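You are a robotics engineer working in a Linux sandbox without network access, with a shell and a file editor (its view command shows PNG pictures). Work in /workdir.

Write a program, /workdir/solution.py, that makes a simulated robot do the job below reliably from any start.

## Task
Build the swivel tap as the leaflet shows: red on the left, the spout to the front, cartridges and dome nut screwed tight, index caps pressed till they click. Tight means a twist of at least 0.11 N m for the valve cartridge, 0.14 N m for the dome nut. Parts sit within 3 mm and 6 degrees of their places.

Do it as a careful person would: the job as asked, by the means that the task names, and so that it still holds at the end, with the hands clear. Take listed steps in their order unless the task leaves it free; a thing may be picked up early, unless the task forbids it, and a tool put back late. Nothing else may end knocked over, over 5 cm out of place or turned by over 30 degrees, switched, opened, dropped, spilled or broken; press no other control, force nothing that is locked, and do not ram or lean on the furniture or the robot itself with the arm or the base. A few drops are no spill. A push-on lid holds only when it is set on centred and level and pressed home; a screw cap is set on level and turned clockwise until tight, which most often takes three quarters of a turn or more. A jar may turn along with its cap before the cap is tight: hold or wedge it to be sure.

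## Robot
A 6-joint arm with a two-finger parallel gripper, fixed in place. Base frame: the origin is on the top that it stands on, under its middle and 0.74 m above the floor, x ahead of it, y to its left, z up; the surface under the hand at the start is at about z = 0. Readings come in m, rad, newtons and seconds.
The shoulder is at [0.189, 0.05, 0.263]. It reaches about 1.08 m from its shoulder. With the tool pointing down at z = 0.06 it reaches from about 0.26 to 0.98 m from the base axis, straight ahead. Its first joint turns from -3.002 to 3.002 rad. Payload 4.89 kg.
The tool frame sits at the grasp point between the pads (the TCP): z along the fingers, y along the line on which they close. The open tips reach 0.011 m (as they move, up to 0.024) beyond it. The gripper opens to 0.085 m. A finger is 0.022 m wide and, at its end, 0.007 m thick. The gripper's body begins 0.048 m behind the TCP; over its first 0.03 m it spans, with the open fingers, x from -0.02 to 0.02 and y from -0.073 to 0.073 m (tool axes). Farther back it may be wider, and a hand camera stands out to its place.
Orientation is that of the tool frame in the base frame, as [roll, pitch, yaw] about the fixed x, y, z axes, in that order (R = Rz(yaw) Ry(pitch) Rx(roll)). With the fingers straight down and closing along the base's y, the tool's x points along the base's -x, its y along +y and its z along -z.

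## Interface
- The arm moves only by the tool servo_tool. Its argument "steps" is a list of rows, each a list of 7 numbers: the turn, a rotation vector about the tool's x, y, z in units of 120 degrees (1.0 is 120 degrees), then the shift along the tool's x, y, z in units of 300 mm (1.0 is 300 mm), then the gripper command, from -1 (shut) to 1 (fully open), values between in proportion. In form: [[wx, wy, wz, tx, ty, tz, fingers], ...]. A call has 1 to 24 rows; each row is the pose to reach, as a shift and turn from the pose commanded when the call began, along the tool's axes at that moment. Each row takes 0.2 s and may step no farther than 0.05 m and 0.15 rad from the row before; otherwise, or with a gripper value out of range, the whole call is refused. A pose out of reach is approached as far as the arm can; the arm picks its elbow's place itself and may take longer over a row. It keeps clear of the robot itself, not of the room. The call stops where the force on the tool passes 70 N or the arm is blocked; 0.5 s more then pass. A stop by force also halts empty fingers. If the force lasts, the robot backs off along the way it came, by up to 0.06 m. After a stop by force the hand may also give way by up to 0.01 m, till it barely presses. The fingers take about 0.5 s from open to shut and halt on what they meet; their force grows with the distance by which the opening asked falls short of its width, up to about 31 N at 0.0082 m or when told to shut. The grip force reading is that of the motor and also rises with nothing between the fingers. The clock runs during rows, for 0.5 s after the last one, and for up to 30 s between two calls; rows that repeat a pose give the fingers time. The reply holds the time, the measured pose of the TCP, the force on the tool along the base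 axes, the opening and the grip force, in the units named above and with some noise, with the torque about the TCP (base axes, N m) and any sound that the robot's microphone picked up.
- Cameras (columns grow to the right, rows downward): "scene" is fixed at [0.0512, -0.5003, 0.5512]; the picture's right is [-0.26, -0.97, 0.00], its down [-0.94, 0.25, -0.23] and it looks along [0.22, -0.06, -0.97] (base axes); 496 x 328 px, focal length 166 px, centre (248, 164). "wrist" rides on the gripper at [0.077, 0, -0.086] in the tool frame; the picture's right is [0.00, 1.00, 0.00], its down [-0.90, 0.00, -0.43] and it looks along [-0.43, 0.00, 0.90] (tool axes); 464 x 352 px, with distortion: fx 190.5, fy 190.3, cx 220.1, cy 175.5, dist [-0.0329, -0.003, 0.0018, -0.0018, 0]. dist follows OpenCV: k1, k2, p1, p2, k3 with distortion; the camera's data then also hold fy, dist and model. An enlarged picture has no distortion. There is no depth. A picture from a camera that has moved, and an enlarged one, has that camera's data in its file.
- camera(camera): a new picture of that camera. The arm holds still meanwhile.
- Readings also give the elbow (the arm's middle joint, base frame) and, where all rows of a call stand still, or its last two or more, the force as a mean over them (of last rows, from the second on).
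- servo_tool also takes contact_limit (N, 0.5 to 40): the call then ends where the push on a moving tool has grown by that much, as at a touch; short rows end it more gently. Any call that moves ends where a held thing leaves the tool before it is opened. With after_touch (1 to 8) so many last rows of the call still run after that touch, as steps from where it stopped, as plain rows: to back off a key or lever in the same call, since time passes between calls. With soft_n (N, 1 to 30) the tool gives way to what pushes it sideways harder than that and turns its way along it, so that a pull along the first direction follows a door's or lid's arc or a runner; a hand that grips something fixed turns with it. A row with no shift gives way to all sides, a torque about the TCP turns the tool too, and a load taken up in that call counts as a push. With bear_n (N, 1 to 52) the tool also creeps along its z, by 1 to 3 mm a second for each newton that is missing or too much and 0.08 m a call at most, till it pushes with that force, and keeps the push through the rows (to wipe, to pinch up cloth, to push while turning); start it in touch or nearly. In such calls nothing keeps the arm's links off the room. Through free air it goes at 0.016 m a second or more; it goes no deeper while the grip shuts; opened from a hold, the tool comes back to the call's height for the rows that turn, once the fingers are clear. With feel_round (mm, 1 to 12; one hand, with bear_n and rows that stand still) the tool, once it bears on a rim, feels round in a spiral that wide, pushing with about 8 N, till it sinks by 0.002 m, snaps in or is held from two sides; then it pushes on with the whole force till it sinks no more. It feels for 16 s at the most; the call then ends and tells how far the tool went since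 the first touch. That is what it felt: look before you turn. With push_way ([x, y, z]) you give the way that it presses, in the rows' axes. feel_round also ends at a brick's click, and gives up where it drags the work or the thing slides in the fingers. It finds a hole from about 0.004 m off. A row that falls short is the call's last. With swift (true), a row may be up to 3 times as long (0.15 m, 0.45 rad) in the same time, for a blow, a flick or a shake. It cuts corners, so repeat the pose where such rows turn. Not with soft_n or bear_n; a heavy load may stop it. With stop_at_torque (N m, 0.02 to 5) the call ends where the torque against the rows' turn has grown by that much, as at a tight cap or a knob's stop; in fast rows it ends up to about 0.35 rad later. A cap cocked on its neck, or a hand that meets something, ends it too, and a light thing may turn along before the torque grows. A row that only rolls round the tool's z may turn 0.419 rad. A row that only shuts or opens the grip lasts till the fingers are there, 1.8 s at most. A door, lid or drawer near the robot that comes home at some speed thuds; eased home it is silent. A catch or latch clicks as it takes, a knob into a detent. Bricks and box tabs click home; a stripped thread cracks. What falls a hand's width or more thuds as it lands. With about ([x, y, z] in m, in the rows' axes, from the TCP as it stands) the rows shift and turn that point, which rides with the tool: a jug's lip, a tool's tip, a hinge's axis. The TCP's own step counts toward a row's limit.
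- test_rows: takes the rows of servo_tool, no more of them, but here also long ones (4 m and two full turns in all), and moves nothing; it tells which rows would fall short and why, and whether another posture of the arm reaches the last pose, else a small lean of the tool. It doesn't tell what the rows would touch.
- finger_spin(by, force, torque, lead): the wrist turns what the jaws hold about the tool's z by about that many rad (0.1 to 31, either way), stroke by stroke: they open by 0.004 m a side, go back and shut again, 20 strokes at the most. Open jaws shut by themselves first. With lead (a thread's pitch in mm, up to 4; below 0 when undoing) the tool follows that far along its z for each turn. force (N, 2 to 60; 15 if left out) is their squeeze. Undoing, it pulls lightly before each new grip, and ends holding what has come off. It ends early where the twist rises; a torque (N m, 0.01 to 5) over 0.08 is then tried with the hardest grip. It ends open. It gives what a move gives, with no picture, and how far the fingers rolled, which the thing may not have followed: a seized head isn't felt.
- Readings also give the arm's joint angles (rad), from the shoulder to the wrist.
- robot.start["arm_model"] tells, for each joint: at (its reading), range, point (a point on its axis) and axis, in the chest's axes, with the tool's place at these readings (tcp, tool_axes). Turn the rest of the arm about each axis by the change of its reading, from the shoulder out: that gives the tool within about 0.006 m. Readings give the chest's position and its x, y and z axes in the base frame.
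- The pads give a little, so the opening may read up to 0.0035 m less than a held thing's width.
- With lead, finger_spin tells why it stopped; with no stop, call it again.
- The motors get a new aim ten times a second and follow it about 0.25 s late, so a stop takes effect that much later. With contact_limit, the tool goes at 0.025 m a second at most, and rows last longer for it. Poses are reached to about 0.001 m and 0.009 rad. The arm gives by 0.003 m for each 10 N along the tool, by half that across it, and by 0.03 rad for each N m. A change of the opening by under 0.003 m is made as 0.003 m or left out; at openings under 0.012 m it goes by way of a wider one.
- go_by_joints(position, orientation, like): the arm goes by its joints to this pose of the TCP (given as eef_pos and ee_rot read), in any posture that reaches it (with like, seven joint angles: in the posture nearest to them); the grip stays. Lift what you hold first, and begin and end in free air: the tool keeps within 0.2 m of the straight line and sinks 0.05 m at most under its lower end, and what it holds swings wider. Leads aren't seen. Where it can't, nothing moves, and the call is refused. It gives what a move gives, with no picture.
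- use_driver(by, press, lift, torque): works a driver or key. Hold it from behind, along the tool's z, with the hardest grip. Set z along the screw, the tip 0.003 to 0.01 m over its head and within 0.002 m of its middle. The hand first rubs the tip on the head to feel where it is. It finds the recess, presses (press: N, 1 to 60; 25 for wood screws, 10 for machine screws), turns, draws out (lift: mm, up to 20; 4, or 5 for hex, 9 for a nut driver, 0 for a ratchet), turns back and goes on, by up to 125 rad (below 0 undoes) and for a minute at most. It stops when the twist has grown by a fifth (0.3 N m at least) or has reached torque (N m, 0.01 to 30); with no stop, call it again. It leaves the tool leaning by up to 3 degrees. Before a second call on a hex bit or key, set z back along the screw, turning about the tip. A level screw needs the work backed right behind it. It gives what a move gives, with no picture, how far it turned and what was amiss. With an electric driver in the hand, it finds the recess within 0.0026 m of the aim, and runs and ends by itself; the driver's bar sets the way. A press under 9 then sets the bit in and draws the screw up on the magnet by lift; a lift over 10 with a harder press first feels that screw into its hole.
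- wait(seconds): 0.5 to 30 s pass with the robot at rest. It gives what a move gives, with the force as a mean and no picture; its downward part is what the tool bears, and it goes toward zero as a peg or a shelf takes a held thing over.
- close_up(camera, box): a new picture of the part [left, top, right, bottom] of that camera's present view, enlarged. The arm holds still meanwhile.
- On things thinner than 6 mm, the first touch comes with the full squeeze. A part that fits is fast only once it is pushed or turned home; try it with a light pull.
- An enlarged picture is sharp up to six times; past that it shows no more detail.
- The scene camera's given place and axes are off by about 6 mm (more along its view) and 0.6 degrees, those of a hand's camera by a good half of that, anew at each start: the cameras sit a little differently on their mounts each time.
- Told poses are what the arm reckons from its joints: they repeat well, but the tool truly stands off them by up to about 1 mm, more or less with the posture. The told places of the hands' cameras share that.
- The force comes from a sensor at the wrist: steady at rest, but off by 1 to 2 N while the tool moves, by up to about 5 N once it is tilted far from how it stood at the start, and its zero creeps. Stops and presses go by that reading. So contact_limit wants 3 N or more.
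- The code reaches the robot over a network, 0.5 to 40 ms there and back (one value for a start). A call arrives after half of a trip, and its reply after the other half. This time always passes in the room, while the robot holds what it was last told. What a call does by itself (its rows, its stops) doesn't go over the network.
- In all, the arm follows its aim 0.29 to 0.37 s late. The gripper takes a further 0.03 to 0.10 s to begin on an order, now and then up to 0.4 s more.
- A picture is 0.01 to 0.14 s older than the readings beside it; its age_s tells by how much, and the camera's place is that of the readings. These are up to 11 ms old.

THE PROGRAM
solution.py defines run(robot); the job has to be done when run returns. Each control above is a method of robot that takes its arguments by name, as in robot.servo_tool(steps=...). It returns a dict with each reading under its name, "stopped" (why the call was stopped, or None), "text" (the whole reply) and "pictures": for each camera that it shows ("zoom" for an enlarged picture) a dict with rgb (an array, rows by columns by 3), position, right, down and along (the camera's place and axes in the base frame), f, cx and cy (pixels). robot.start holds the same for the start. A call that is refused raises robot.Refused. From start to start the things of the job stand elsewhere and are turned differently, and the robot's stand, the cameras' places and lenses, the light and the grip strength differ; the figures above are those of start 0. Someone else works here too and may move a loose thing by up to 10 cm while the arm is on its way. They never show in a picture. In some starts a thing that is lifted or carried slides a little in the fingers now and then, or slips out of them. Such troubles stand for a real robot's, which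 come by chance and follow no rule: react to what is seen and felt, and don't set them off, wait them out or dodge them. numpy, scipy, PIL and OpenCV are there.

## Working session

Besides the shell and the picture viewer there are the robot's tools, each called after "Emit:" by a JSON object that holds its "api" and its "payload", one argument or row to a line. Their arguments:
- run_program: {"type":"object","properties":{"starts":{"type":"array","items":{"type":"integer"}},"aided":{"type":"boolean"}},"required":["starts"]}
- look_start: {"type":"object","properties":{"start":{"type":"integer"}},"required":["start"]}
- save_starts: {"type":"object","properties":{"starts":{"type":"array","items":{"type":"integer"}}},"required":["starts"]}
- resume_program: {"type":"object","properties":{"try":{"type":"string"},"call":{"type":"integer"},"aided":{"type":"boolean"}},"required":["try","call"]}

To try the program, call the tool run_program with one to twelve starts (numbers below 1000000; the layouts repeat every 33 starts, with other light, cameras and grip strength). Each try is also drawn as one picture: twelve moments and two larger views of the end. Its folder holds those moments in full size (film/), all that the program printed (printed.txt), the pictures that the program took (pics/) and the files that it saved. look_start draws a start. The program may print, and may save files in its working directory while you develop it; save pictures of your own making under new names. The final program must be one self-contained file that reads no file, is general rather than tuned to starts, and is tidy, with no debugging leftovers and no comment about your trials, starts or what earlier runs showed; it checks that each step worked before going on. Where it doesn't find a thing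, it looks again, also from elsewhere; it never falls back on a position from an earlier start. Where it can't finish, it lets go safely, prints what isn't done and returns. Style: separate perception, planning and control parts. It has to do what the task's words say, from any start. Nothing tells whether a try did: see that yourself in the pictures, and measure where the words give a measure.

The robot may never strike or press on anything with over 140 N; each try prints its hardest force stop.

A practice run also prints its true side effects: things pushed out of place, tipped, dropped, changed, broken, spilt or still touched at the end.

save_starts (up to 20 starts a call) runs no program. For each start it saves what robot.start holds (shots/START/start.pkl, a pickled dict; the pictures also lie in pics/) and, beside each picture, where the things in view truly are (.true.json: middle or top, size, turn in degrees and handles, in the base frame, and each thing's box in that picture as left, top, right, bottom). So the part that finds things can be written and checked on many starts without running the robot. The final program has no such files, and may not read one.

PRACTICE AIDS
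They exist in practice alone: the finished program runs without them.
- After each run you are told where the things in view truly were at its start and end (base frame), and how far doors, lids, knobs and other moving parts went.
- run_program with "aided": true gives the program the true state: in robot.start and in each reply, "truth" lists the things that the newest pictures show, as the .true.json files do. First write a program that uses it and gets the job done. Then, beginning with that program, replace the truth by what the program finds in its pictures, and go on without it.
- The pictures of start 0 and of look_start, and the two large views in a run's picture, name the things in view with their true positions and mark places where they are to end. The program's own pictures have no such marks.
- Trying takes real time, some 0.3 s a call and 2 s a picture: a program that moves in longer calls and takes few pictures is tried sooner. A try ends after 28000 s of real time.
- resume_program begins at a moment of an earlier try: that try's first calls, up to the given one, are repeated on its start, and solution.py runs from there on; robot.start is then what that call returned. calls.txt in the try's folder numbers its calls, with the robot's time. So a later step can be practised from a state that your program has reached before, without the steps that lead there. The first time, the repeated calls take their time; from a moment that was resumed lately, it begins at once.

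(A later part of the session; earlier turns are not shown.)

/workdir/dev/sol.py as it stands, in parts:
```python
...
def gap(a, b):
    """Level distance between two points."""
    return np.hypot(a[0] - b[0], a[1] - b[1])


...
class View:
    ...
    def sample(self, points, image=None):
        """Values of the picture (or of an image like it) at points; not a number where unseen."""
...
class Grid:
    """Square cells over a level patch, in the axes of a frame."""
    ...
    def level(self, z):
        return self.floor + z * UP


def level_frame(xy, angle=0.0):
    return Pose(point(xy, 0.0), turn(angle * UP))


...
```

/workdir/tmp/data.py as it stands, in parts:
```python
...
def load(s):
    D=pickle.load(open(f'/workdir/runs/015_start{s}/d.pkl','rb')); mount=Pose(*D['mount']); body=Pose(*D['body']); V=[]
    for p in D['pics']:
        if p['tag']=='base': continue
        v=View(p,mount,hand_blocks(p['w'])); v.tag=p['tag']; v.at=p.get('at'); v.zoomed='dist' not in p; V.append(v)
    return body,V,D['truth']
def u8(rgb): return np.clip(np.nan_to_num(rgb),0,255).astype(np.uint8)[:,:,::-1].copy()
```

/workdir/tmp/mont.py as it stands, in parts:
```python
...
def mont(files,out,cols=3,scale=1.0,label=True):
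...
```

```bash
cd /workdir && cat dev/src/22_rims.py dev/src/24_parts.py
```

```text
# ---- circles -------------------------------------------------------------------------

def edge_channels(rgb):
    """Brightness and two tints, scaled so that a step of 0.1 is a plain edge in any of them."""
    red, yellow = tints(rgb)
    return np.stack([0.5 * np.log(rgb.mean(-1) + 15.0), 1.5 * red, 1.5 * yellow], -1)


def ring_offsets(radius, cell):
    """Offsets from the middle of a square kernel that holds a circle, as complex numbers."""
    span = np.arange(-int(radius / cell) - 2, int(radius / cell) + 3) * cell
    return span[None, :] + 1j * span[:, None]


class Plan:
    """A view redrawn as seen from straight above, true to scale at one height."""

    def __init__(self, view, grid, z):
        self.cell = grid.cell
        rgb = view.sample(grid.level(z))
        seen = np.isfinite(rgb[..., 0]).astype(np.float32)
        self.seen = cv2.erode(seen, np.ones((7, 7), np.uint8))
        self.rgb = np.nan_to_num(rgb)
        smooth = cv2.GaussianBlur(edge_channels(self.rgb), (0, 0), 0.9)
        along_y, along_x = np.gradient(smooth, axis=(0, 1))
        doubled = ((along_x + 1j * along_y) ** 2).sum(-1)
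        self.edges = doubled / (np.abs(doubled) + 0.012 ** 2) * self.seen

    def rim(self, radius):
        """For each cell, how much of a circle of this radius shows round it, up to 1."""
        offsets = ring_offsets(radius, self.cell)
        weight = np.exp(-0.5 * ((np.abs(offsets) - radius) / (0.6 * self.cell)) ** 2)
        kernel = weight / weight.sum() * np.exp(2j * np.angle(offsets))
        return self._filter(self.edges.real, kernel.real) + self._filter(self.edges.imag, kernel.imag)

    def band(self, image, inner, outer):
        """For each cell, the mean of an image over a ring-shaped band round it."""
        distance = np.abs(ring_offsets(outer, self.cell))
        kernel = (distance >= inner) & (distance <= outer)
        return self._filter(image * self.seen, kernel / kernel.sum())

    @staticmethod
    def _filter(image, kernel):
        return cv2.filter2D(image.astype(np.float32), -1, kernel.astype(np.float32),
                            borderType=cv2.BORDER_CONSTANT)


def trace_rims(view, frame, rims, window):
    """The edges that lie nearest to a part's rims, as rows of (place, radius, height), and the
    share of the rims that is in view."""
    ways = circle(64)
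    steps = np.linspace(-2 * window, 2 * window, 41)
    found, seen = [], []
    for radius, height in rims:
        places = frame.to_base(ways[:, None] * (radius + steps)[:, None] + height * UP)
        profiles = edge_channels(view.sample(places))
        visible = np.isfinite(profiles).all((1, 2))
        slope = ndimage.gaussian_filter1d(np.nan_to_num(profiles), 2.5, axis=1, order=1, mode='nearest')
        strength = np.linalg.norm(slope, axis=-1) * 2.5 * np.sqrt(2 * np.pi)
        inner = strength[:, 1:-1]
        peaks = (inner > strength[:, :-2]) & (inner >= strength[:, 2:]) & (inner > 0.025)
        merit = peaks * np.sqrt(inner) * np.exp(-0.5 * (steps[1:-1] / window) ** 2)
        for row in np.flatnonzero(visible & (merit.max(1) > 0)):
            k = merit[row].argmax() + 1
            before, peak, after = strength[row, k - 1:k + 2]
            fraction = 0.5 * (before - after) / (before - 2 * peak + after)
            place = places[row, k] + fraction * (places[row, k + 1] - places[row, k])
            found.append([*place, radius, height])
        seen.append(visible.mean())
    return np.array(found).reshape(-1, 5), np.mean(seen)


def rim_errors(view, frame, edges):
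    """How far traced edges lie outside the rims of a part with this frame."""
    eye = frame.to_local(view.camera.p)
    rays = frame.to_local(edges[:, :3]) - eye
    hits = eye + rays * ((edges[:, 4] - eye[2]) / rays[:, 2])[:, None]
    return np.hypot(hits[:, 0], hits[:, 1]) - edges[:, 3]


def fit_rims(view, frame_of, spread, rims, windows=(1.5 * MM, 0.8 * MM, 0.6 * MM)):
    """Fits a part's rims to the edges in a view.

    frame_of turns the unknowns into the part's frame; they start at zero and are expected to stay
    within about `spread`. Gives the frame and the share of the rims that lies on edges.
    """
    spread = np.asarray(spread, float)
    unknowns = np.zeros(len(spread))
    for window in windows:
        edges, seen = trace_rims(view, frame_of(unknowns), rims, window)
        if len(edges) < 16 or seen < 0.4:
            return frame_of(unknowns), 0.0

        def errors(x):
            return np.concatenate([rim_errors(view, frame_of(x), edges) / (0.3 * window), x / spread])

        unknowns = least_squares(errors, unknowns, loss='cauchy', x_scale=spread).x
    frame = frame_of(unknowns)
    on_edge = np.abs(rim_errors(view, frame, edges)) < 0.45 * MM
    return frame, on_edge.sum() / (64 * len(rims) * max(seen, 0.7))


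def fit_upright(view, foot, rims, search):
    """The foot of an upright part near this one, and how well its rims fit there."""
    grid = Grid(level_frame(foot), np.full(2, search + rims[0][0] + 4 * MM), 0.6 * MM)
    plans = {height: Plan(view, grid, foot[2] + height) for height in {h for _, h in rims}}
    response = sum(plans[height].rim(radius) for radius, height in rims)
    response[np.linalg.norm(grid.floor - grid.frame.p, axis=-1) > search] = -np.inf
    start = point(grid.floor.reshape(-1, 3)[response.argmax()], foot[2])
    frame, fit = fit_rims(view, lambda x: Pose(start + point(x, 0), np.eye(3)), (3 * MM, 3 * MM), rims)
    return frame.p, fit


# ---- the camera's mount --------------------------------------------------------------

BODY_MARKS = ([((STATION[colour], -DOT_FRONT, DECK_TOP), [(DOT_RADIUS, 0.0)]) for colour in COLOURS]
              + [((STATION[colour], 0.0, SOCKET_TOP), [(r, 0.0) for r in SOCKET_RIMS]) for colour in COLOURS]
              + [((0.0, 0.0, STUD_TOP), [(STUD_RIM, 0.0)])])


def sight_marks(view, body, search):
    """The marks of the bare body that a view shows, as (view, place on the body, pixel)."""
    sightings = []
    for mark, rims in BODY_MARKS:
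        place, fit = fit_upright(view, body.to_base(mark), rims, min(search, 1.5 * rims[0][0]))
        if fit > 0.55:
            sightings.append((view, np.array(mark), view.project(place)))
    return sightings


def solve_mount(sightings, body):
    """The camera's true mount and the body's frame that explain the sightings best, and the
    typical error that is left."""
    spread = np.array([4 * MM] * 3 + [0.008] * 3 + [0.02, 0.02, 0.1])

    def unpack(x):
        mount = Pose(CAMERA_MOUNT.p + x[:3], turn(x[3:6]) @ CAMERA_MOUNT.R)
        return mount, level_frame(body.p[:2] + x[6:8], bearing(body.R[:, 0]) + x[8])

    def misses(x):
        mount, frame = unpack(x)
        result = []
        for view, mark, pixel in sightings:
            view.set_mount(mount)
            place = frame.to_base(mark)
            result.append((view.project(place) - pixel) / view.focal * np.linalg.norm(place - view.camera.p))
        return np.array(result)

    def errors(x):
        return np.concatenate([misses(x).ravel() / (0.25 * MM), x / spread])

    x = least_squares(errors, np.zeros(9), loss='soft_l1', x_scale=spread).x
    x = least_squares(errors, x, loss='cauchy', x_scale=spread).x
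    return (*unpack(x), np.median(np.linalg.norm(misses(x), axis=1)))


# ---- loose parts ---------------------------------------------------------------------

@dataclass(eq=False)
class Part:
    """A loose part as seen: the frame of its foot, with z along its axis."""
    kind: Kind
    frame: Pose
    score: float = 1.0


def wood_of(view):
    """The brightness and the warmth (red plus yellow) of the wooden table in a view."""
    rgb = view.rgb[::4, ::4][view.clear[::4, ::4] > 0]
    red, yellow = tints(rgb)
    wooden = (red > 0.025) & (red < 0.13) & (yellow > 0.035) & (yellow < 0.12)
    if wooden.mean() < 0.05:
        return 135.0, 0.14
    return np.median(rgb[wooden].mean(-1)), np.median((red + yellow)[wooden])


def looks(rgb, wood):
    """For each look that tells parts apart, how much these colours have it, from 0 to 1."""
    light, warmth = rgb.mean(-1) / wood[0], np.add(*tints(rgb)) / wood[1]
    found = {colour: likeness(rgb, colour) for colour in (*COLOURS, 'brass')}
    found['grey'] = ramp(warmth, 0.75, 0.45) * ramp(light, 0.3, 0.5) * (1 - found['blue'])
    found['pale'] = ramp(warmth, 0.85, 0.6) * ramp(light, 0.7, 1.0) * (1 - found['blue'])
    found['plain'] = 1 - np.max([found[colour] for colour in (*COLOURS, 'brass')], 0)
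    found['not grey'], found['not pale'] = 1 - found['grey'], 1 - found['pale']
    return found


def hidden_by_body(view, body, points):
    """Whether the body stands between the camera and these points."""
    eye, local = body.to_local(view.camera.p), body.to_local(points)
    hidden = np.zeros(local.shape[:-1], bool)
    for half, top in ((DECK_HALF, DECK_TOP), (BAR_HALF, 0.09)):
        z = np.maximum(top, local[..., 2:])
        crossing = eye + (local - eye) * (z - eye[2]) / (local[..., 2:] - eye[2])
        hidden |= (np.abs(crossing[..., :2]) < half).all(-1)
    return hidden


def match_kinds(view, grid, body):
    """For each kind and height of rest: how well it matches at each cell, and how well it shows."""
    wood, plans, matches = wood_of(view), {}, {}
    for kind in KINDS:
        for rest in kind.rests:
            z = rest + kind.rims[0][1]
            if z not in plans:
                plan = Plan(view, grid, z)
                plan.seen[hidden_by_body(view, body, grid.level(z))] = 0
                plans[z] = plan, looks(plan.rgb, wood)
            plan, look = plans[z]
            cues = [plan.band(look[name], inner, outer) for name, inner, outer in kind.bands]
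            if kind.bands[0][0] not in COLOURS:
                cues += [plan.rim(radius) / 0.8 for radius, _ in kind.rims] * (3 - len(kind.rims))
            match = np.prod(np.clip(cues, 0.05, 1), 0) ** (2 / len(cues))
            matches[kind, rest] = match, ramp(plan.band(plan.seen, 0, kind.radius), 0.7, 1.0)
    return matches


def find_parts(views, grid, body, least=0.3):
    """The upright parts that the views agree on, the best first."""
    totals = {}
    for view in views:
        ray = grid.floor - view.camera.p
        steepness = (ray[..., 2] ** 2 / (ray ** 2).sum(-1)) ** 2
        for key, (match, shown) in match_kinds(view, grid, body).items():
            totals[key] = totals.get(key, 0) + np.array([match, np.ones_like(match)]) * shown * steepness
    off_body = (np.abs(body.to_local(grid.floor)[..., :2]) > BOARD_HALF).any(-1)
    candidates = []
    for (kind, rest), (total, weight) in totals.items():
        score = total / np.maximum(weight, 0.4) * off_body
        for row, column in np.argwhere((score > least) & (score == ndimage.maximum_filter(score, 9))):
            candidates.append(Part(kind, level_frame(grid.floor[row, column]).at_height(rest), score[row, column]))
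    return candidates
```

```bash
cd /workdir && cat dev/src/30_plan.py dev/src/32_choose.py dev/src/40_control.py dev/collect.py
```

```text
# ======================================================================================
# Planning
# ======================================================================================

def tool_axes(yaw, tilt=0.0):
    """Fingers down with the camera's side towards yaw; a tilt swings the fingers to that side."""
    return turn(yaw * UP) @ np.diag([1.0, -1.0, -1.0]) @ turn([0.0, tilt, 0.0])


class Kinematics:
    """What the arm can reach with its elbow up, and paths that keep the wrist off its stop."""

    SPIN_LIMIT = 2.9

    def __init__(self, start):
        model = start['arm_model']
        points = np.array(model['point']) + start['chest position']
        across = np.array(model['axis'][1])

        def length(a, b):
            return np.linalg.norm(np.cross(points[b] - points[a], across))

        self.shoulder = point(points[0], points[1][2])
        self.upper_arm, self.forearm = length(1, 3), length(3, 4)
        self.wrist_link = abs((points[6] - points[5]) @ model['axis'][5])
        self.side_offset = (points[5] - points[0]) @ across
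        self.hand_length = np.linalg.norm(np.cross(np.array(model['tcp']) - model['point'][5], model['axis'][5]))

    def _wrist(self, p, along):
        """Where the forearm ends, from the shoulder, and the way from there to the hand."""
        wrist = p - self.hand_length * along - self.shoulder
        radius = max(np.hypot(wrist[0], wrist[1]), self.side_offset)
        swing = bearing(wrist) - np.arcsin(self.side_offset / radius)
        across = heading(swing + np.pi / 2)
        outward = unit(np.cross(along, across))
        end = wrist - self.wrist_link * outward
        return np.array([end @ heading(swing), end[2]]), outward

    def spin(self, pose):
        """The angle of the last joint."""
        _, outward = self._wrist(pose.p, pose.R[:, 2])
        return np.arctan2(outward @ pose.R[:, 1], -outward @ pose.R[:, 0])

    def with_spin(self, p, along, spin):
        _, outward = self._wrist(p, along)
        x = turn(spin * along) @ -outward
        return Pose(p, np.stack([x, np.cross(along, x), along], 1))

    def slack(self, pose):
        """How far inside the arm's reach a pose lies; below zero when it is out of reach."""
        end, _ = self._wrist(pose.p, pose.R[:, 2])
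        if abs(self.spin(pose)) > self.SPIN_LIMIT:
            return -1.0
        return min(self.upper_arm + self.forearm - 0.008 - np.linalg.norm(end), end[0] - 0.135)

    def path(self, start, goal, count=40):
        """Poses along the straight way, bent outward where that would pass close to the shoulder."""
        spins = self.spin(start), self.spin(goal)
        nearest = min(gap(start.p, self.shoulder), gap(goal.p, self.shoulder), 0.38)
        poses = []
        for s in np.linspace(0, 1, count):
            p = start.p + s * (goal.p - start.p)
            out = point(p - self.shoulder, 0)
            p = p + unit(out) * max(0.0, nearest - np.linalg.norm(out))
            along = unit((1 - s) * start.R[:, 2] + s * goal.R[:, 2])
            poses.append(self.with_spin(p, along, (1 - s) * spins[0] + s * spins[1]))
        return poses


def hand_blocks(opening):
    """The fingers and the palm as blocks of eight corners, in the tool frame."""
    pad, tip = opening / 2, tip_reach(opening)
    knuckle = 0.064 + 0.11 * opening

    def block(half_x, *outline):
        return np.array([(x, y, z) for x in (-half_x, half_x) for y, z in outline])

    finger = [
        block(0.011, (pad, tip), (pad + 0.007, tip), (pad, tip - 0.04), (pad + 0.007, tip - 0.04)),
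        block(0.009, (pad + 0.007, tip - 0.006), (pad + 0.0135, tip - 0.006),
              (pad + 0.007, tip - 0.04), (pad + 0.0135, tip - 0.04)),
        block(0.019, (pad, tip - 0.038), (pad + 0.016, tip - 0.038), (0.004, -0.075), (0.022, -0.075)),
        block(0.014, (pad + 0.014, tip - 0.039), (pad + 0.033, tip - 0.039), (0.035, -0.085), (knuckle, -0.085)),
    ]
    palm = block(0.02, (-0.018, -0.048), (0.018, -0.048), (-0.04, -0.085), (0.04, -0.085))
    return finger + [corners * (1, -1, 1) for corners in finger] + [palm]


def hand_points(opening):
    """Points spread over the hand, its camera and the wrist, in the tool frame."""
    def box(xs, ys, zs):
        return np.array([(x, y, z) for x in xs for z in zs for y in ys])

    blocks = hand_blocks(opening) + [box((0.058, 0.102), (-0.017, 0.017), (-0.076, -0.118)),
                                     box((-0.058, -0.03), (-0.019, 0.019), (-0.082, -0.13))]
    points = []
    for corners in blocks:
        cube = corners.reshape(2, 2, 2, 3)
        for axis in range(3):
            span = np.linalg.norm(np.diff(cube, axis=axis), axis=-1).max()
            shares = np.linspace(0, 1, int(span / (0.012 if axis == 1 else 0.009)) + 2)
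            cube = np.moveaxis(np.tensordot(np.stack([1 - shares, shares], 1), cube, (1, axis)), 0, axis)
        points.append(cube.reshape(-1, 3))
    points += [circle(16) * 0.04 - z * UP for z in np.arange(0.088, 0.3, 0.03)]
    return np.concatenate(points)


@dataclass
class Obstacles:
    """Upright posts and blocks that stand on the table, and whatever else is not bare table."""
    posts: list = field(default_factory=list)     # (place, radius, top)
    blocks: list = field(default_factory=list)    # (frame, half sizes, top)
    table: object = None

    def clearance(self, points):
        """The least distance from any of the points to an obstacle; below zero inside one."""
        def distance(beside, above):
            outside = np.hypot(np.maximum(beside, 0), np.maximum(above, 0))
            return (outside + np.minimum(np.maximum(beside, above), 0)).min()

        distances = [1.0]
        if self.posts:
            places, radii, tops = (np.array(column) for column in zip(*self.posts))
            near = np.linalg.norm(places[:, :2] - points[:, :2].mean(0), axis=1) < 0.25
            low = points[points[:, 2] < tops.max() + 0.03]
            if near.any() and len(low):
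                beside = np.linalg.norm(low[:, None, :2] - places[near, :2], axis=-1) - radii[near]
                distances.append(distance(beside, low[:, 2:] - tops[near]))
        for frame, half, top in self.blocks:
            over = np.abs(frame.to_local(points)[:, :2]) - half
            beside = np.linalg.norm(np.maximum(over, 0), axis=1) + np.minimum(over.max(1), 0)
            distances.append(distance(beside, points[:, 2] - top))
        if self.table is not None:
            distances.append(self.table.clearance(points).min())
        return min(distances)


YAWS = np.radians(np.arange(0, 360, 10))
LINE_OF_SIGHT = unit(np.array([-0.14, 0.0, 1.0]))    # the middle of what the fingers leave free


def viewpoints(kinematics, now, place, distance):
    """Tool poses that show a place from about straight above, the best first."""
    spin = kinematics.spin(now)
    ranked = []
    for tilt in np.radians([8, 0, 18, -10, 28, -20, 40, -32]):
        for yaw in YAWS:
            R = tool_axes(yaw, tilt)
            pose = Pose(place - R @ (CAMERA_MOUNT.p + distance * LINE_OF_SIGHT), R)
            if kinematics.slack(pose) > 0.01:
                ranked.append((abs(tilt - np.radians(8)) + 0.05 * abs(kinematics.spin(pose) - spin)
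                               + 0.2 * np.linalg.norm(pose.p - now.p), pose))
    return [pose for _, pose in sorted(ranked, key=lambda entry: entry[0])]


# ======================================================================================
# Control
# ======================================================================================

class Trouble(Exception):
    """A step did not go as planned."""


class Arm:
    """Moves the tool by poses in the base frame, and keeps track of the pose last commanded."""

    ROW_SHIFT, ROW_TURN, MAX_ROWS = 0.045, 0.115, 24

    def __init__(self, robot):
        self.robot = robot
        self.kinematics = Kinematics(robot.start)
        self._read(robot.start)
        self.aim = self.pose
        self.asked_opening = min(self.opening, FULL_OPENING)

    def _read(self, reply):
        self.reply = reply
        self.pose = Pose(np.array(reply['eef_pos']), Rotation.from_euler('xyz', reply['ee_rot']).as_matrix())
        self.opening = reply['opening']
        return reply['stopped']

    def _rows(self, poses):
        """The poses as rows; a turn goes on past half a circle the way it began."""
        rows, before = [], np.zeros(3)
        for pose in poses:
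            rotation = turn_between(self.aim.R, pose.R)
            other_way = rotation * (1 - 2 * np.pi / max(np.linalg.norm(rotation), 1e-9))
            if rotation.any() and np.linalg.norm(other_way - before) < np.linalg.norm(rotation - before):
                rotation = other_way
            before = rotation
            rows.append([*rotation / np.radians(120), *self.aim.to_local(pose.p) / 0.3,
                         2 * self.asked_opening / FULL_OPENING - 1])
        return rows

    def _servo(self, poses, **options):
        """Goes through the poses, one row each; gives the reason of a stop, if there is one."""
        for first in range(0, len(poses), self.MAX_ROWS):
            batch = poses[first:first + self.MAX_ROWS]
            stopped = self._read(self.robot.servo_tool(steps=self._rows(batch), **options))
            if stopped:
                return stopped
            self.aim = batch[-1]
        return None

    def _paced(self, path, pace):
        """Rows along a path that start and end gently."""
        steps = [max(np.linalg.norm(b.p - a.p) / self.ROW_SHIFT,
                     np.linalg.norm(turn_between(a.R, b.R)) / self.ROW_TURN) for a, b in zip(path, path[1:])]
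        progress = np.concatenate([[0], np.cumsum(steps)]) / pace
        count = int(np.ceil(progress[-1] + 2 * min(1.0, progress[-1])))
        speeds = np.minimum(1.0, (np.minimum(np.arange(count), np.arange(count)[::-1]) + 1) / 3)
        rows = []
        for reached in np.cumsum(speeds) / max(speeds.sum(), 1e-9) * progress[-1]:
            position = np.interp(reached, progress, np.arange(len(path)))
            k = min(int(position), len(path) - 2)
            rows.append(between(path[k], path[k + 1], position - k))
        return rows

    def travel(self, *goals, pace=1.0):
        """Moves through free air, from goal to goal."""
        rows, start = [], self.aim
        for goal in goals:
            rows += self._paced(self.kinematics.path(start, goal), pace)
            start = goal
        stopped = self._servo(rows + [start])
        if stopped or np.linalg.norm(self.pose.p - start.p) > 0.01:
            self.aim = self.pose
            raise Trouble(f'a free move ended early: {stopped}')
        self.aim = between(self.aim, self.pose, 0.6)

    def can_reach(self, *goals):
        """Whether the robot itself finds the way through these goals free."""
        poses, start = [], self.aim
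        for goal in goals:
            poses += self.kinematics.path(start, goal, self.MAX_ROWS // len(goals) + 1)[1:]
            start = goal
        try:
            verdict = self.robot.test_rows(steps=self._rows(poses))
        except self.robot.Refused:
            return True
        return 'row' not in str(verdict.get('would fall short', ''))

    def settle_at(self, p, tolerance=0.35 * MM):
        """Nudges the tool until it reads this position; the joints move in small steps."""
        for _ in range(4):
            miss = p - self.pose.p
            if gap(p, self.pose.p) < tolerance and abs(miss[2]) < 1.0 * MM:
                return
            stopped = self._servo([self.aim.shifted(0.8 * miss)] * 2)
            if stopped:
                self.aim = self.pose
                raise Trouble(f'a small move ended early: {stopped}')

    def probe(self, shift, limit, step):
        """Moves straight on until the push has grown by `limit`; tells whether it has."""
        start, count = self.aim, int(np.ceil(np.linalg.norm(shift) / step))
        poses = [start.shifted(shift * (k + 1) / count) for k in range(count)]
        stopped = self._servo(poses, contact_limit=limit)
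        if stopped:
            way = unit(shift)
            self.aim = start.shifted(way * ((self.pose.p - start.p) @ way))
            if 'changed by as much as was asked' not in stopped:
                self.aim = self.pose
                raise Trouble(f'a guarded move ended early: {stopped}')
        return bool(stopped)

    def set_opening(self, opening):
        self.asked_opening = float(np.clip(opening, 0.0, FULL_OPENING))
        self._servo([self.aim])


def between(a, b, share):
    return Pose(a.p + share * (b.p - a.p), a.R @ turn(share * turn_between(a.R, b.R)))


class Camera:
    """Takes enlarged pictures with the wrist camera."""

    def __init__(self, robot, arm):
        self.robot, self.arm = robot, arm
        self.lens = robot.start['pictures']['wrist']
        self.mount = CAMERA_MOUNT

    def _view(self, picture):
        return View(picture, self.mount, hand_blocks(self.arm.opening))

    def whole(self):
        return self._view(self.robot.camera(camera='wrist')['pictures']['wrist'])

    def close(self, place, radius):
        """A view of the ball with this radius round a place, as far as the camera can see it."""
        tool = self.arm.pose
        local = Pose(tool.to_base(self.mount.p), tool.R @ self.mount.R).to_local(place)
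        size = np.array(self.lens['rgb'].shape[1::-1])
        middle = local[:2] / local[2] * self.lens['f'] + (self.lens['cx'], self.lens['cy'])
        half = size * np.clip(self.lens['f'] * radius * np.linalg.norm(local) / local[2] ** 2 / size[1], 1 / 12, 0.5)
        middle = np.clip(middle, half, size - half)
        box = [int(round(value)) for value in (*(middle - half), *(middle + half))]
        return self._view(self.robot.close_up(camera='wrist', box=box)['pictures']['zoom'])


import pickle, time
class Rec:
    def __init__(s,r): s._r=r; s.pics=[]; s.truth=r.start.get('truth'); s.tag=''; s.start=r.start; s.Refused=r.Refused; s.all={}; s.note(r.start)
    def note(s,rep):
        for t in rep.get('truth',[]): s.all[(t['name'],tuple(t['centre']))]=t
    def __getattr__(s,n):
        f=getattr(s._r,n)
        def g(**k):
            rep=f(**k); s.note(rep)
            if 'opening' in rep: s.w=rep['opening']
            for c,p in rep.get('pictures',{}).items():
                if n in('camera','close_up'): s.pics.append({**p,'tag':s.tag,'w':s.w})
            return rep
        return g
def run(robot):
    robot=Rec(robot); arm=Arm(robot); cam=Camera(robot,arm); kin=arm.kinematics; out={}
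    try:
        body,m=find_body(View(robot.start['pictures']['scene']))
        def go(poses,z=0.22):
            for k,pose in enumerate(poses[:30]):
                h=max(z,pose.p[2]); goals=[arm.aim.at_height(max(h,arm.aim.p[2])),pose.at_height(h),pose]
                if kin.slack(goals[0])<0: goals=goals[1:]
                if arm.can_reach(*goals): arm.travel(*goals); return pose
                print('refused',k,robot.tag,np.round(pose.p,3),round(kin.slack(pose),3))
            print('NO POSE',robot.tag)
        robot.tag='body'; go(viewpoints(kin,arm.aim,point(body.p,0.05),0.36),0.32)
        v=cam.close(point(body.p,0.05),0.15); body,m=find_body(v); print('body',body.p,m,dots_shown(v,body))
        V=[]; robot.tag='cal'
        for spin,x,z in[(-2.4,0,0.26),(-2.0,-0.05,0.18),(-0.8,0.05,0.18),(0.4,0,0.26),(1.0,-0.05,0.18),(2.4,0.05,0.18)]:
            p=body.to_base([x,-0.02,z]); arm.travel(kin.with_spin(p,-UP,spin)); V.append(cam.close(body.to_base([0,-0.02,0.06]),0.085))
        for search in(0.012,0.003):
            S=[s for v in V for s in sight_marks(v,body,search)]
            cam.mount,body,err=solve_mount(S,body)
            print(len(S),np.round((cam.mount.p-CAMERA_MOUNT.p)*1e3,2),np.round(Rotation.from_matrix(cam.mount.R@CAMERA_MOUNT.R.T).as_rotvec()*1e3,1),np.round(body.p*1e3,2),round(np.degrees(bearing(body.R[:,0])),2),round(err*1e3,3))
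        out['body']=tuple(body); out['mount']=tuple(cam.mount)
        robot.tag='survey'
        for x,y in[(0,-0.11),(-0.3,-0.11),(-0.3,0.11),(0,0.11),(0.3,0.11),(0.3,-0.11)]:
            pl=body.to_base([x,y,0]); go(viewpoints(kin,arm.aim,pl,0.42),0.31); cam.close(pl,0.2); cam.whole()
        T=list(robot.all.values()); out['truth']=T; print([t['name'] for t in T])
        T=sorted([t for t in T if t['name'] in('swivel spout','fluted handle','bearing ring','valve shroud','valve cartridge','index cap','dome nut','base ring')],key=lambda t:body.to_local(t['centre'])[0],reverse=True)
        for i,t in enumerate(T):
            pl=np.array(t['centre']); robot.tag='look '+t['name']
            if t['name']=='swivel spout':
                c=np.mean([u['centre'] for u in T if u['name']=='valve cartridge'],0); d=heading(np.radians(t['yaw']-90))*0.062
                pl=min(pl+d,pl-d,key=lambda q:abs(gap(q,c)-0.1075))
            if go(viewpoints(kin,arm.aim,pl,0.28)) is None: continue
            cam.close(pl,0.14); robot.pics[-1]['at']=pl
            robot.tag='hover '+t['name']; C=[]
            for tilt in np.radians([0,15,-15,30,-30]):
                for yaw in np.roll(YAWS,7*i):
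                    pose=Pose(point(pl,0.19),tool_axes(yaw,tilt))
                    if kin.slack(pose)>0.003 and body.to_local(pose.to_base(CAMERA_MOUNT.p))[1]<0.22: C.append(pose)
            if go(C,0.2) is None: continue
            cam.close(pl,0.05); robot.pics[-1]['at']=pl
        robot.tag='base'; robot.camera(camera='scene')
    finally:
        out['pics']=robot.pics; pickle.dump(out,open('d.pkl','wb'))
```

```bash
cd /workdir && cat tmp/data.py tmp/t2.py tmp/showpk.py dev/vis0.py; ls start0/pics; cat dev/exp1.py | head -150
```

```text
import sys,time,pickle,glob; sys.path[:0]=['/workdir/dev','/workdir/tmp']
from sol import *; from mont import mont
STARTS=[0,1,3,8,12,13,16,18,19]
def load(s):
    D=pickle.load(open(f'/workdir/runs/015_start{s}/d.pkl','rb')); mount=Pose(*D['mount']); body=Pose(*D['body']); V=[]
    for p in D['pics']:
        if p['tag']=='base': continue
        v=View(p,mount,hand_blocks(p['w'])); v.tag=p['tag']; v.at=p.get('at'); v.zoomed='dist' not in p; V.append(v)
    return body,V,D['truth']
def u8(rgb): return np.clip(np.nan_to_num(rgb),0,255).astype(np.uint8)[:,:,::-1].copy()
from data import *
NAMES={'base ring':'base ring','valve shroud':'shroud','fluted handle':'handle','bearing ring':'bearing ring','swivel spout':'spout','valve cartridge':'cartridge','index cap':'cap','dome nut':'dome nut'}
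def judge(C,T,V,region=None):
    good=[];bad=[]
    TT=[]
    for t in T:
        if t['name'] not in NAMES: continue
        p=np.array(t['centre'])
        if t['name']=='swivel spout': p=[v.at for v in V if v.tag=='look swivel spout'][0]
        TT.append((NAMES[t['name']],p))
    used=set()
    for n,p in TT:
        m=[c for c in C if c.kind.name.endswith(n) and gap(c.frame.p,p)<0.008]
        used|=set(m)
        if region is None or gap(p,region[0])<region[1]: good.append((n,max([c.score for c in m],default=0)))
    for c in C:
        if c not in used:
            n,p=min(TT,key=lambda t:gap(t[1],c.frame.p))
            bad.append((round(float(c.score),2),c.kind.name,n if gap(p,c.frame.p)<0.025 else '-'))
    return good,sorted(bad,reverse=True)
if __name__=='__main__':
  for s in STARTS:
    body,V,T=load(s); S=[v for v in V if v.tag=='survey' and v.zoomed]; t=time.time()
    C=find_parts(S,Grid(body,(0.55,0.3),0.00125),body,0.2)
    good,bad=judge(C,T,V)
    print(s,round(time.time()-t,1),' '.join(f'{n[:4]}:{sc:.2f}' for n,sc in sorted(good)),'\n    ',bad[:7])
import sys,pickle,cv2,re
sys.path.insert(0,'/workdir/tmp')
from mont import mont
P=pickle.load(open(sys.argv[1],'rb'))
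ims=[]
for k,p in P.items():
    if re.fullmatch(sys.argv[4],k):
        im=p['rgb'][:,:,::-1].copy(); cv2.putText(im,k,(3,14),0,0.5,(0,255,255),1); ims.append(im)
mont(ims,'/workdir/tmp/a.png',int(sys.argv[2]),float(sys.argv[3]))
import numpy as np, cv2, pickle
from scipy.ndimage import map_coordinates, gaussian_filter
def project(pic,P):
    d=np.asarray(P,float)-pic['position']
    z=d@pic['along']; x=d@pic['right']/z; y=d@pic['down']/z
    if 'dist' in pic:
        k1,k2,p1,p2,k3=pic['dist']; r2=x*x+y*y; s=1+k1*r2+k2*r2**2+k3*r2**3
        x,y=x*s+2*p1*x*y+p2*(r2+2*x*x), y*s+p1*(r2+2*y*y)+2*p2*x*y
    return np.stack([pic['cx']+pic['f']*x,pic['cy']+pic.get('fy',pic['f'])*y],-1)
def ray(pic,u,v):
    x=(u-pic['cx'])/pic['f']; y=(v-pic['cy'])/pic.get('fy',pic['f'])
    return pic['right']*x+pic['down']*y+pic['along']
def onz(pic,u,v,z):
    d=ray(pic,u,v); return pic['position']+d*(z-pic['position'][2])/d[2]
def ortho(pic,c,half,res,ex=(1,0,0),ey=(0,1,0)):
    n=int(round(half/res)); g=np.arange(-n,n+1)*res
    P=np.array(c)+g[None,:,None]*np.array(ex)-g[:,None,None]*np.array(ey)
    uv=project(pic,P).astype(np.float32)-0.5
    return cv2.remap(pic['rgb'],uv[...,0],uv[...,1],cv2.INTER_CUBIC)
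def grid(im,half,res,step=0.005):
    im=im[:,:,::-1].copy(); n=im.shape[0]//2
    for k in range(-int(half/step),int(half/step)+1):
        p=int(round(n+k*step/res)); o=im.copy()
        cv2.line(o,(p,0),(p,im.shape[0]),(0,255,0),1); cv2.line(o,(0,p),(im.shape[1],p),(0,255,0),1)
        im=cv2.addWeighted(o,0.35 if k%2==0 else 0.12,im,0.65 if k%2==0 else 0.88,0)
        if k%2==0:
            cv2.putText(im,str(int(round(k*step*1000))),(p+1,10),0,0.35,(255,255,0),1); cv2.putText(im,str(int(round(-k*step*1000))),(0,p-1),0,0.35,(255,255,0),1)
    return im
from scipy.spatial.transform import Rotation as Rot
CR=Rot.from_euler('xyz',[-0.4446,0,np.pi/2]).as_matrix()
def fix(pic,x=np.array([-2.71,-2.6,0.55,4.1,-3,4.7])):
    C=np.stack([pic['right'],pic['down'],pic['along']],1); Tl=C@CR.T
    C2=Tl@Rot.from_rotvec(x[3:6]/1000).as_matrix()@Tl.T@C
    return {**pic,'position':pic['position']+Tl@x[:3]/1000,'right':C2[:,0],'down':C2[:,1],'along':C2[:,2]}
000_scene.json
000_scene.png
000_wrist.json
000_wrist.png
import numpy as np, cv2, pickle
from scipy.spatial.transform import Rotation as Rot
def down(yaw,tilt=0.0):
    """tool down, tool x (camera side) pointing along yaw; tilt: about tool y"""
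    c,s=np.cos(yaw),np.sin(yaw)
    R=np.array([[c,s,0],[s,-c,0],[0,0,-1.]])
    return R@Rot.from_rotvec([0,tilt,0]).as_matrix()
class Arm:
    def __init__(s,robot):
        s.r=robot; s.grip=1.0; s.take(robot.start)
    def take(s,r):
        if 'eef_pos' in r:
            s.last=r; s.p=np.array(r['eef_pos']); s.R=Rot.from_euler('xyz',r['ee_rot']).as_matrix(); s.q=np.array(r['joint angles'])
        if 'truth' in r: s.truth=r['truth']
        return r
    def rows(s,p,R,step=0.045,turn=0.14,nmin=1):
        d=s.R.T@(np.array(p)-s.p); w=Rot.from_matrix(s.R.T@R).as_rotvec()
        n=int(max(nmin,np.ceil(np.linalg.norm(d)/step),np.ceil(np.linalg.norm(w)/turn)))
        return [list(w*k/n/np.radians(120))+list(d*k/n/0.3)+[s.grip] for k in range(1,n+1)]
    def move(s,p,R=None,step=0.045,**kw):
        if R is None: R=s.R
        for _ in range(6):
            rows=s.rows(p,R,step)
            r=s.take(s.r.servo_tool(steps=rows[:24],**kw))
            if r['stopped']: print('STOP',r['stopped']); break
            if len(rows)<=24: break
        return r
    def zoom(s,pt,half,cam='wrist'):
        pic=s.r.camera(camera=cam)['pictures'][cam]
        return s.zoom_with(pic,pt,half,cam)
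    def zoom_with(s,pic,pt,half,cam='wrist'):
        d=np.array(pt)-pic['position']; z=d@pic['along']
        u=pic['cx']+pic['f']*(d@pic['right'])/z; v=pic['cy']+pic['f']*(d@pic['down'])/z
        h=half*pic['f']/z
        H,W=pic['rgb'].shape[:2]
        box=[int(max(0,u-h*W/H)),int(max(0,v-h)),int(min(W,u+h*W/H)),int(min(H,v+h))]
        return s.take(s.r.close_up(camera=cam,box=box))['pictures']['zoom']
CAM=np.array([0.077,0,-0.086]); LOOK=np.array([-0.43,0,0.903])
def look_pose(pt,yaw,tilt,dist,lookdir=np.array([-0.1,0,1.0])):
    R=down(yaw,tilt); l=lookdir/np.linalg.norm(lookdir)
    return np.array(pt)-R@(CAM+l*dist),R
def reach(w): 
    return 0.0108+ (np.sqrt(0.0572**2-(0.0376-(0.085-w)/2)**2)-0.0431)*0.96
class A2(Arm):
    def __init__(s,robot):
        super().__init__(robot); s.cp=s.p.copy(); s.cR=s.R.copy(); s.grip=robot.start['opening']/0.085*2-1 if robot.start['grip_force']<5 else -1; s.grip=min(1,s.grip)
    def go(s,p,R=None,step=0.04,hold=1,sync=0.5,**kw):
        if R is None: R=s.cR
        p=np.array(p,float)
        while True:
            d=s.cR.T@(p-s.cp); w=Rot.from_matrix(s.cR.T@R).as_rotvec()
            n=int(max(1,np.ceil(np.linalg.norm(d)/step),np.ceil(np.linalg.norm(w)/0.14)))
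            ks=(list(range(1,n+1))+[n]*hold)[:24]
            r=s.take(s.r.servo_tool(steps=[list(w*k/n/np.radians(120))+list(d*k/n/0.3)+[s.grip] for k in ks],**kw))
            if r['stopped'] or 'bear_n' in kw:
                print('   stop:',(r['stopped'] or '')[:150])
                if 'contact_limit' in kw:
                    u=(p-s.cp)/np.linalg.norm(p-s.cp); s.cp=s.cp+u*(u@(s.p-s.cp))
                else: s.cp=s.p.copy(); s.cR=s.R.copy()
                return r
            f=ks[-1]/n
            s.cp=s.cp+s.cR@d*f; s.cR=s.cR@Rot.from_rotvec(w*f).as_matrix()
            if f==1: break
        if sync and 'contact_limit' not in kw:
            s.cp+=sync*(s.p-s.cp); s.cR=s.cR@Rot.from_rotvec(sync*Rot.from_matrix(s.cR.T@s.R).as_rotvec()).as_matrix()
        return r
    def jaws(s,w):
        s.grip=min(1,w/0.085*2-1); return s.take(s.r.servo_tool(steps=[[0,0,0,0,0,0,s.grip]]))
    def fine(s,p):
        for k in range(4):
            e=np.array(p)-s.p
            if np.hypot(*e[:2])<0.00035: break
            s.go(s.cp+e*0.8,hold=1,sync=0)
    def say(s,tag):
        r=s.last
        extra=[l for l in r['text'].split('\n') if not l.startswith(('t:','eef_pos','ee_rot','force:','ft_t','opening','grip_force','joint','elbow','chest'))]
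        print(f"{tag}: t={r['t']} p={np.round(s.p*1000,1)} F={r['force']} T={r['ft_torque']} w={r['opening']} g={r['grip_force']}",*extra)
    def inhand(s):
        return s.take(s.r.close_up(camera='wrist',box=[135,150,305,280]))['pictures']['zoom']
C=np.array([0.218,0.55005]); ST={'red':C+[0.00005,0.076],'blue':C-[0.00005,0.076],'mid':C}
def pickplace(a,pics,name,c,width,ztip,yaw,st,zbottom0,zentry,zseat,pyaw=np.pi,limit=6,carry=0.175,extra=0.012,release=True):
    c=np.array(c)+[0.0002,-0.00045]; t=ST[st]
    a.go([a.cp[0],a.cp[1],0.19]); a.jaws(width+extra); a.go([*c,0.19],down(yaw)); z=ztip+reach(width)
    a.go([*c,z+0.04]); a.fine([*c,z+0.04]); pics[name+'_pre']=a.inhand()
    a.go([a.cp[0],a.cp[1],z],step=0.005,contact_limit=6); a.jaws(0); a.say(name+' shut'); zb=a.p[2]-zbottom0
    a.go([*c,z+0.045],step=0.005,contact_limit=20); a.say(' lift'); pics[name+'_lift']=a.inhand()
    a.go([*c,carry]); a.go([*t,carry],down(pyaw))
    a.go([*t,zentry+zb+0.005]); a.fine([*t,zentry+zb+0.005]); a.say(' hover'); pics[name+'_hover']=a.inhand()
    a.go([a.cp[0],a.cp[1],zseat+zb-0.004],step=0.002,contact_limit=limit); a.say(' touch'); print('   bottom at',round(a.p[2]-zb,4),'seat',zseat); pics[name+'_touch']=a.inhand()
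    if release:
        a.jaws(width+0.01); a.say(' open'); a.go([a.cp[0],a.cp[1],0.17]); pics[name+'_done']=a.inhand()
    pickle.dump(pics,open('p.pkl','wb'))
    return zb
```

View /workdir/start0/pics/000_scene.png

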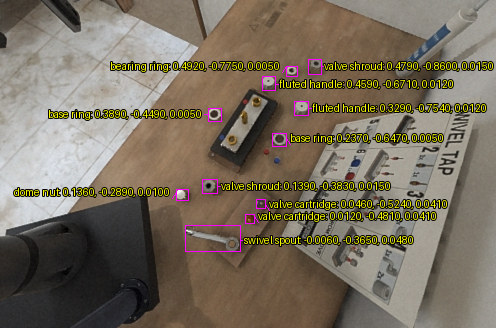

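```bash
cd /workdir/tmp && cat mont.py && cat > v1.py <<'E'
from data import *
import sys
ims=[]
for s in [0,3,8,13,19]:
    body,V,T=load(s)
    for n in ['valve cartridge','swivel spout','valve shroud','bearing ring','base ring','fluted handle','dome nut','index cap']:
        v=[v for v in V if v.tag=='look '+n]
        if not v: ims.append(np.zeros((161,161,3),np.uint8)); continue
        v=v[0]; z={'valve cartridge':0.043,'swivel spout':0.055,'valve shroud':0.03,'bearing ring':0.009,'base ring':0.01,'fluted handle':0.024,'dome nut':0.02,'index cap':0.013}[n]
        g=Grid(level_frame(v.at),(0.04,0.04),0.0005); ims.append(u8(v.sample(g.level(z)))[::-1].copy())
mont(ims,'a.png',8,1.0)
E
python3 v1.py
```

```text
import sys, cv2, numpy as np
def mont(files,out,cols=3,scale=1.0,label=True):
    ims=[cv2.imread(f) if isinstance(f,str) else f for f in files]
    ims=[cv2.resize(i,None,fx=scale,fy=scale,interpolation=cv2.INTER_CUBIC if scale>1 else cv2.INTER_AREA) for i in ims]
    h=max(i.shape[0] for i in ims); w=max(i.shape[1] for i in ims)
    rows=(len(ims)+cols-1)//cols
    M=np.zeros((rows*h,cols*w,3),np.uint8)
    for k,i in enumerate(ims):
        if label and isinstance(files[k],str): cv2.putText(i,files[k].split('/')[-1][:-4],(3,14),0,0.45,(0,255,255),1)
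        M[k//cols*h:k//cols*h+i.shape[0],k%cols*w:k%cols*w+i.shape[1]]=i
    cv2.imwrite(out,M)
if __name__=='__main__':
    mont(sys.argv[4:],sys.argv[1],int(sys.argv[2]),float(sys.argv[3]))
```

View /workdir/tmp/a.png

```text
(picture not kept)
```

```bash
cd /workdir/tmp && cat > v1.py <<'E'
from data import *
import sys
ims=[]
for s in [0,8,13,19]:
    body,V,T=load(s)
    t=[t for t in T if t['name']=='swivel spout'][0]; print(s,t)
    c=np.array(t['centre'])
    S=[v for v in V if (v.tag=='survey' and v.zoomed) or v.tag=='look swivel spout']
    S=sorted(S,key=lambda v:-np.isfinite(v.sample(Grid(level_frame(c),(0.1,0.1),0.01).level(c[2]))).mean()+gap(v.camera.p,c))[:3]
    for v in S:
        g=Grid(level_frame(c),(0.1,0.1),0.000625); ims.append(u8(v.sample(g.level(c[2])))[::-1].copy())
mont([ims[i] for i in (0,3,6,9,1,4,7,10,2,5,8,11)],'a.png',4,1.0)
print([t for t in T if 'stand' in t['name'] or 'leaf' in t['name']],{t['name'] for t in T})
E
python3 v1.py
```

```text
0 {'name': 'swivel spout', 'centre': [-0.006, -0.365, 0.048], 'size': [0.036, 0.159, 0.061], 'yaw': 149.0, 'tilt': 1, 'foot_top_z': [0.015, 0.08]}
8 {'name': 'swivel spout', 'centre': [0.973, -0.037, 0.015], 'size': [0.036, 0.159, 0.061], 'yaw': 39.0, 'tilt': 92, 'foot_top_z': [-0.009, 0.038]}
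13 {'name': 'swivel spout', 'centre': [0.185, -0.157, 0.032], 'size': [0.036, 0.159, 0.061], 'yaw': -13.0, 'tilt': 1, 'foot_top_z': [0.0, 0.064]}
19 {'name': 'swivel spout', 'centre': [0.952, -0.006, 0.025], 'size': [0.036, 0.159, 0.061], 'yaw': 98.0, 'tilt': 8, 'foot_top_z': [-0.017, 0.066]}
[{'name': 'leaflet', 'centre': [0.602, 0.272, 0.133], 'size': [0.42, 0.193, 0.265], 'yaw': 3.0, 'tilt': 0, 'foot_top_z': [0.0, 0.265]}, {'name': 'peg stand', 'centre': [0.903, 0.064, 0.027], 'size': [0.22, 0.1, 0.053], 'yaw': 8.0, 'tilt': 0, 'foot_top_z': [0.0, 0.053]}] {'swivel spout', 'index cap', 'fluted handle', 'base ring', 'valve shroud', 'leaflet', 'peg stand', 'bearing ring', 'dome nut', 'valve cartridge'}
```

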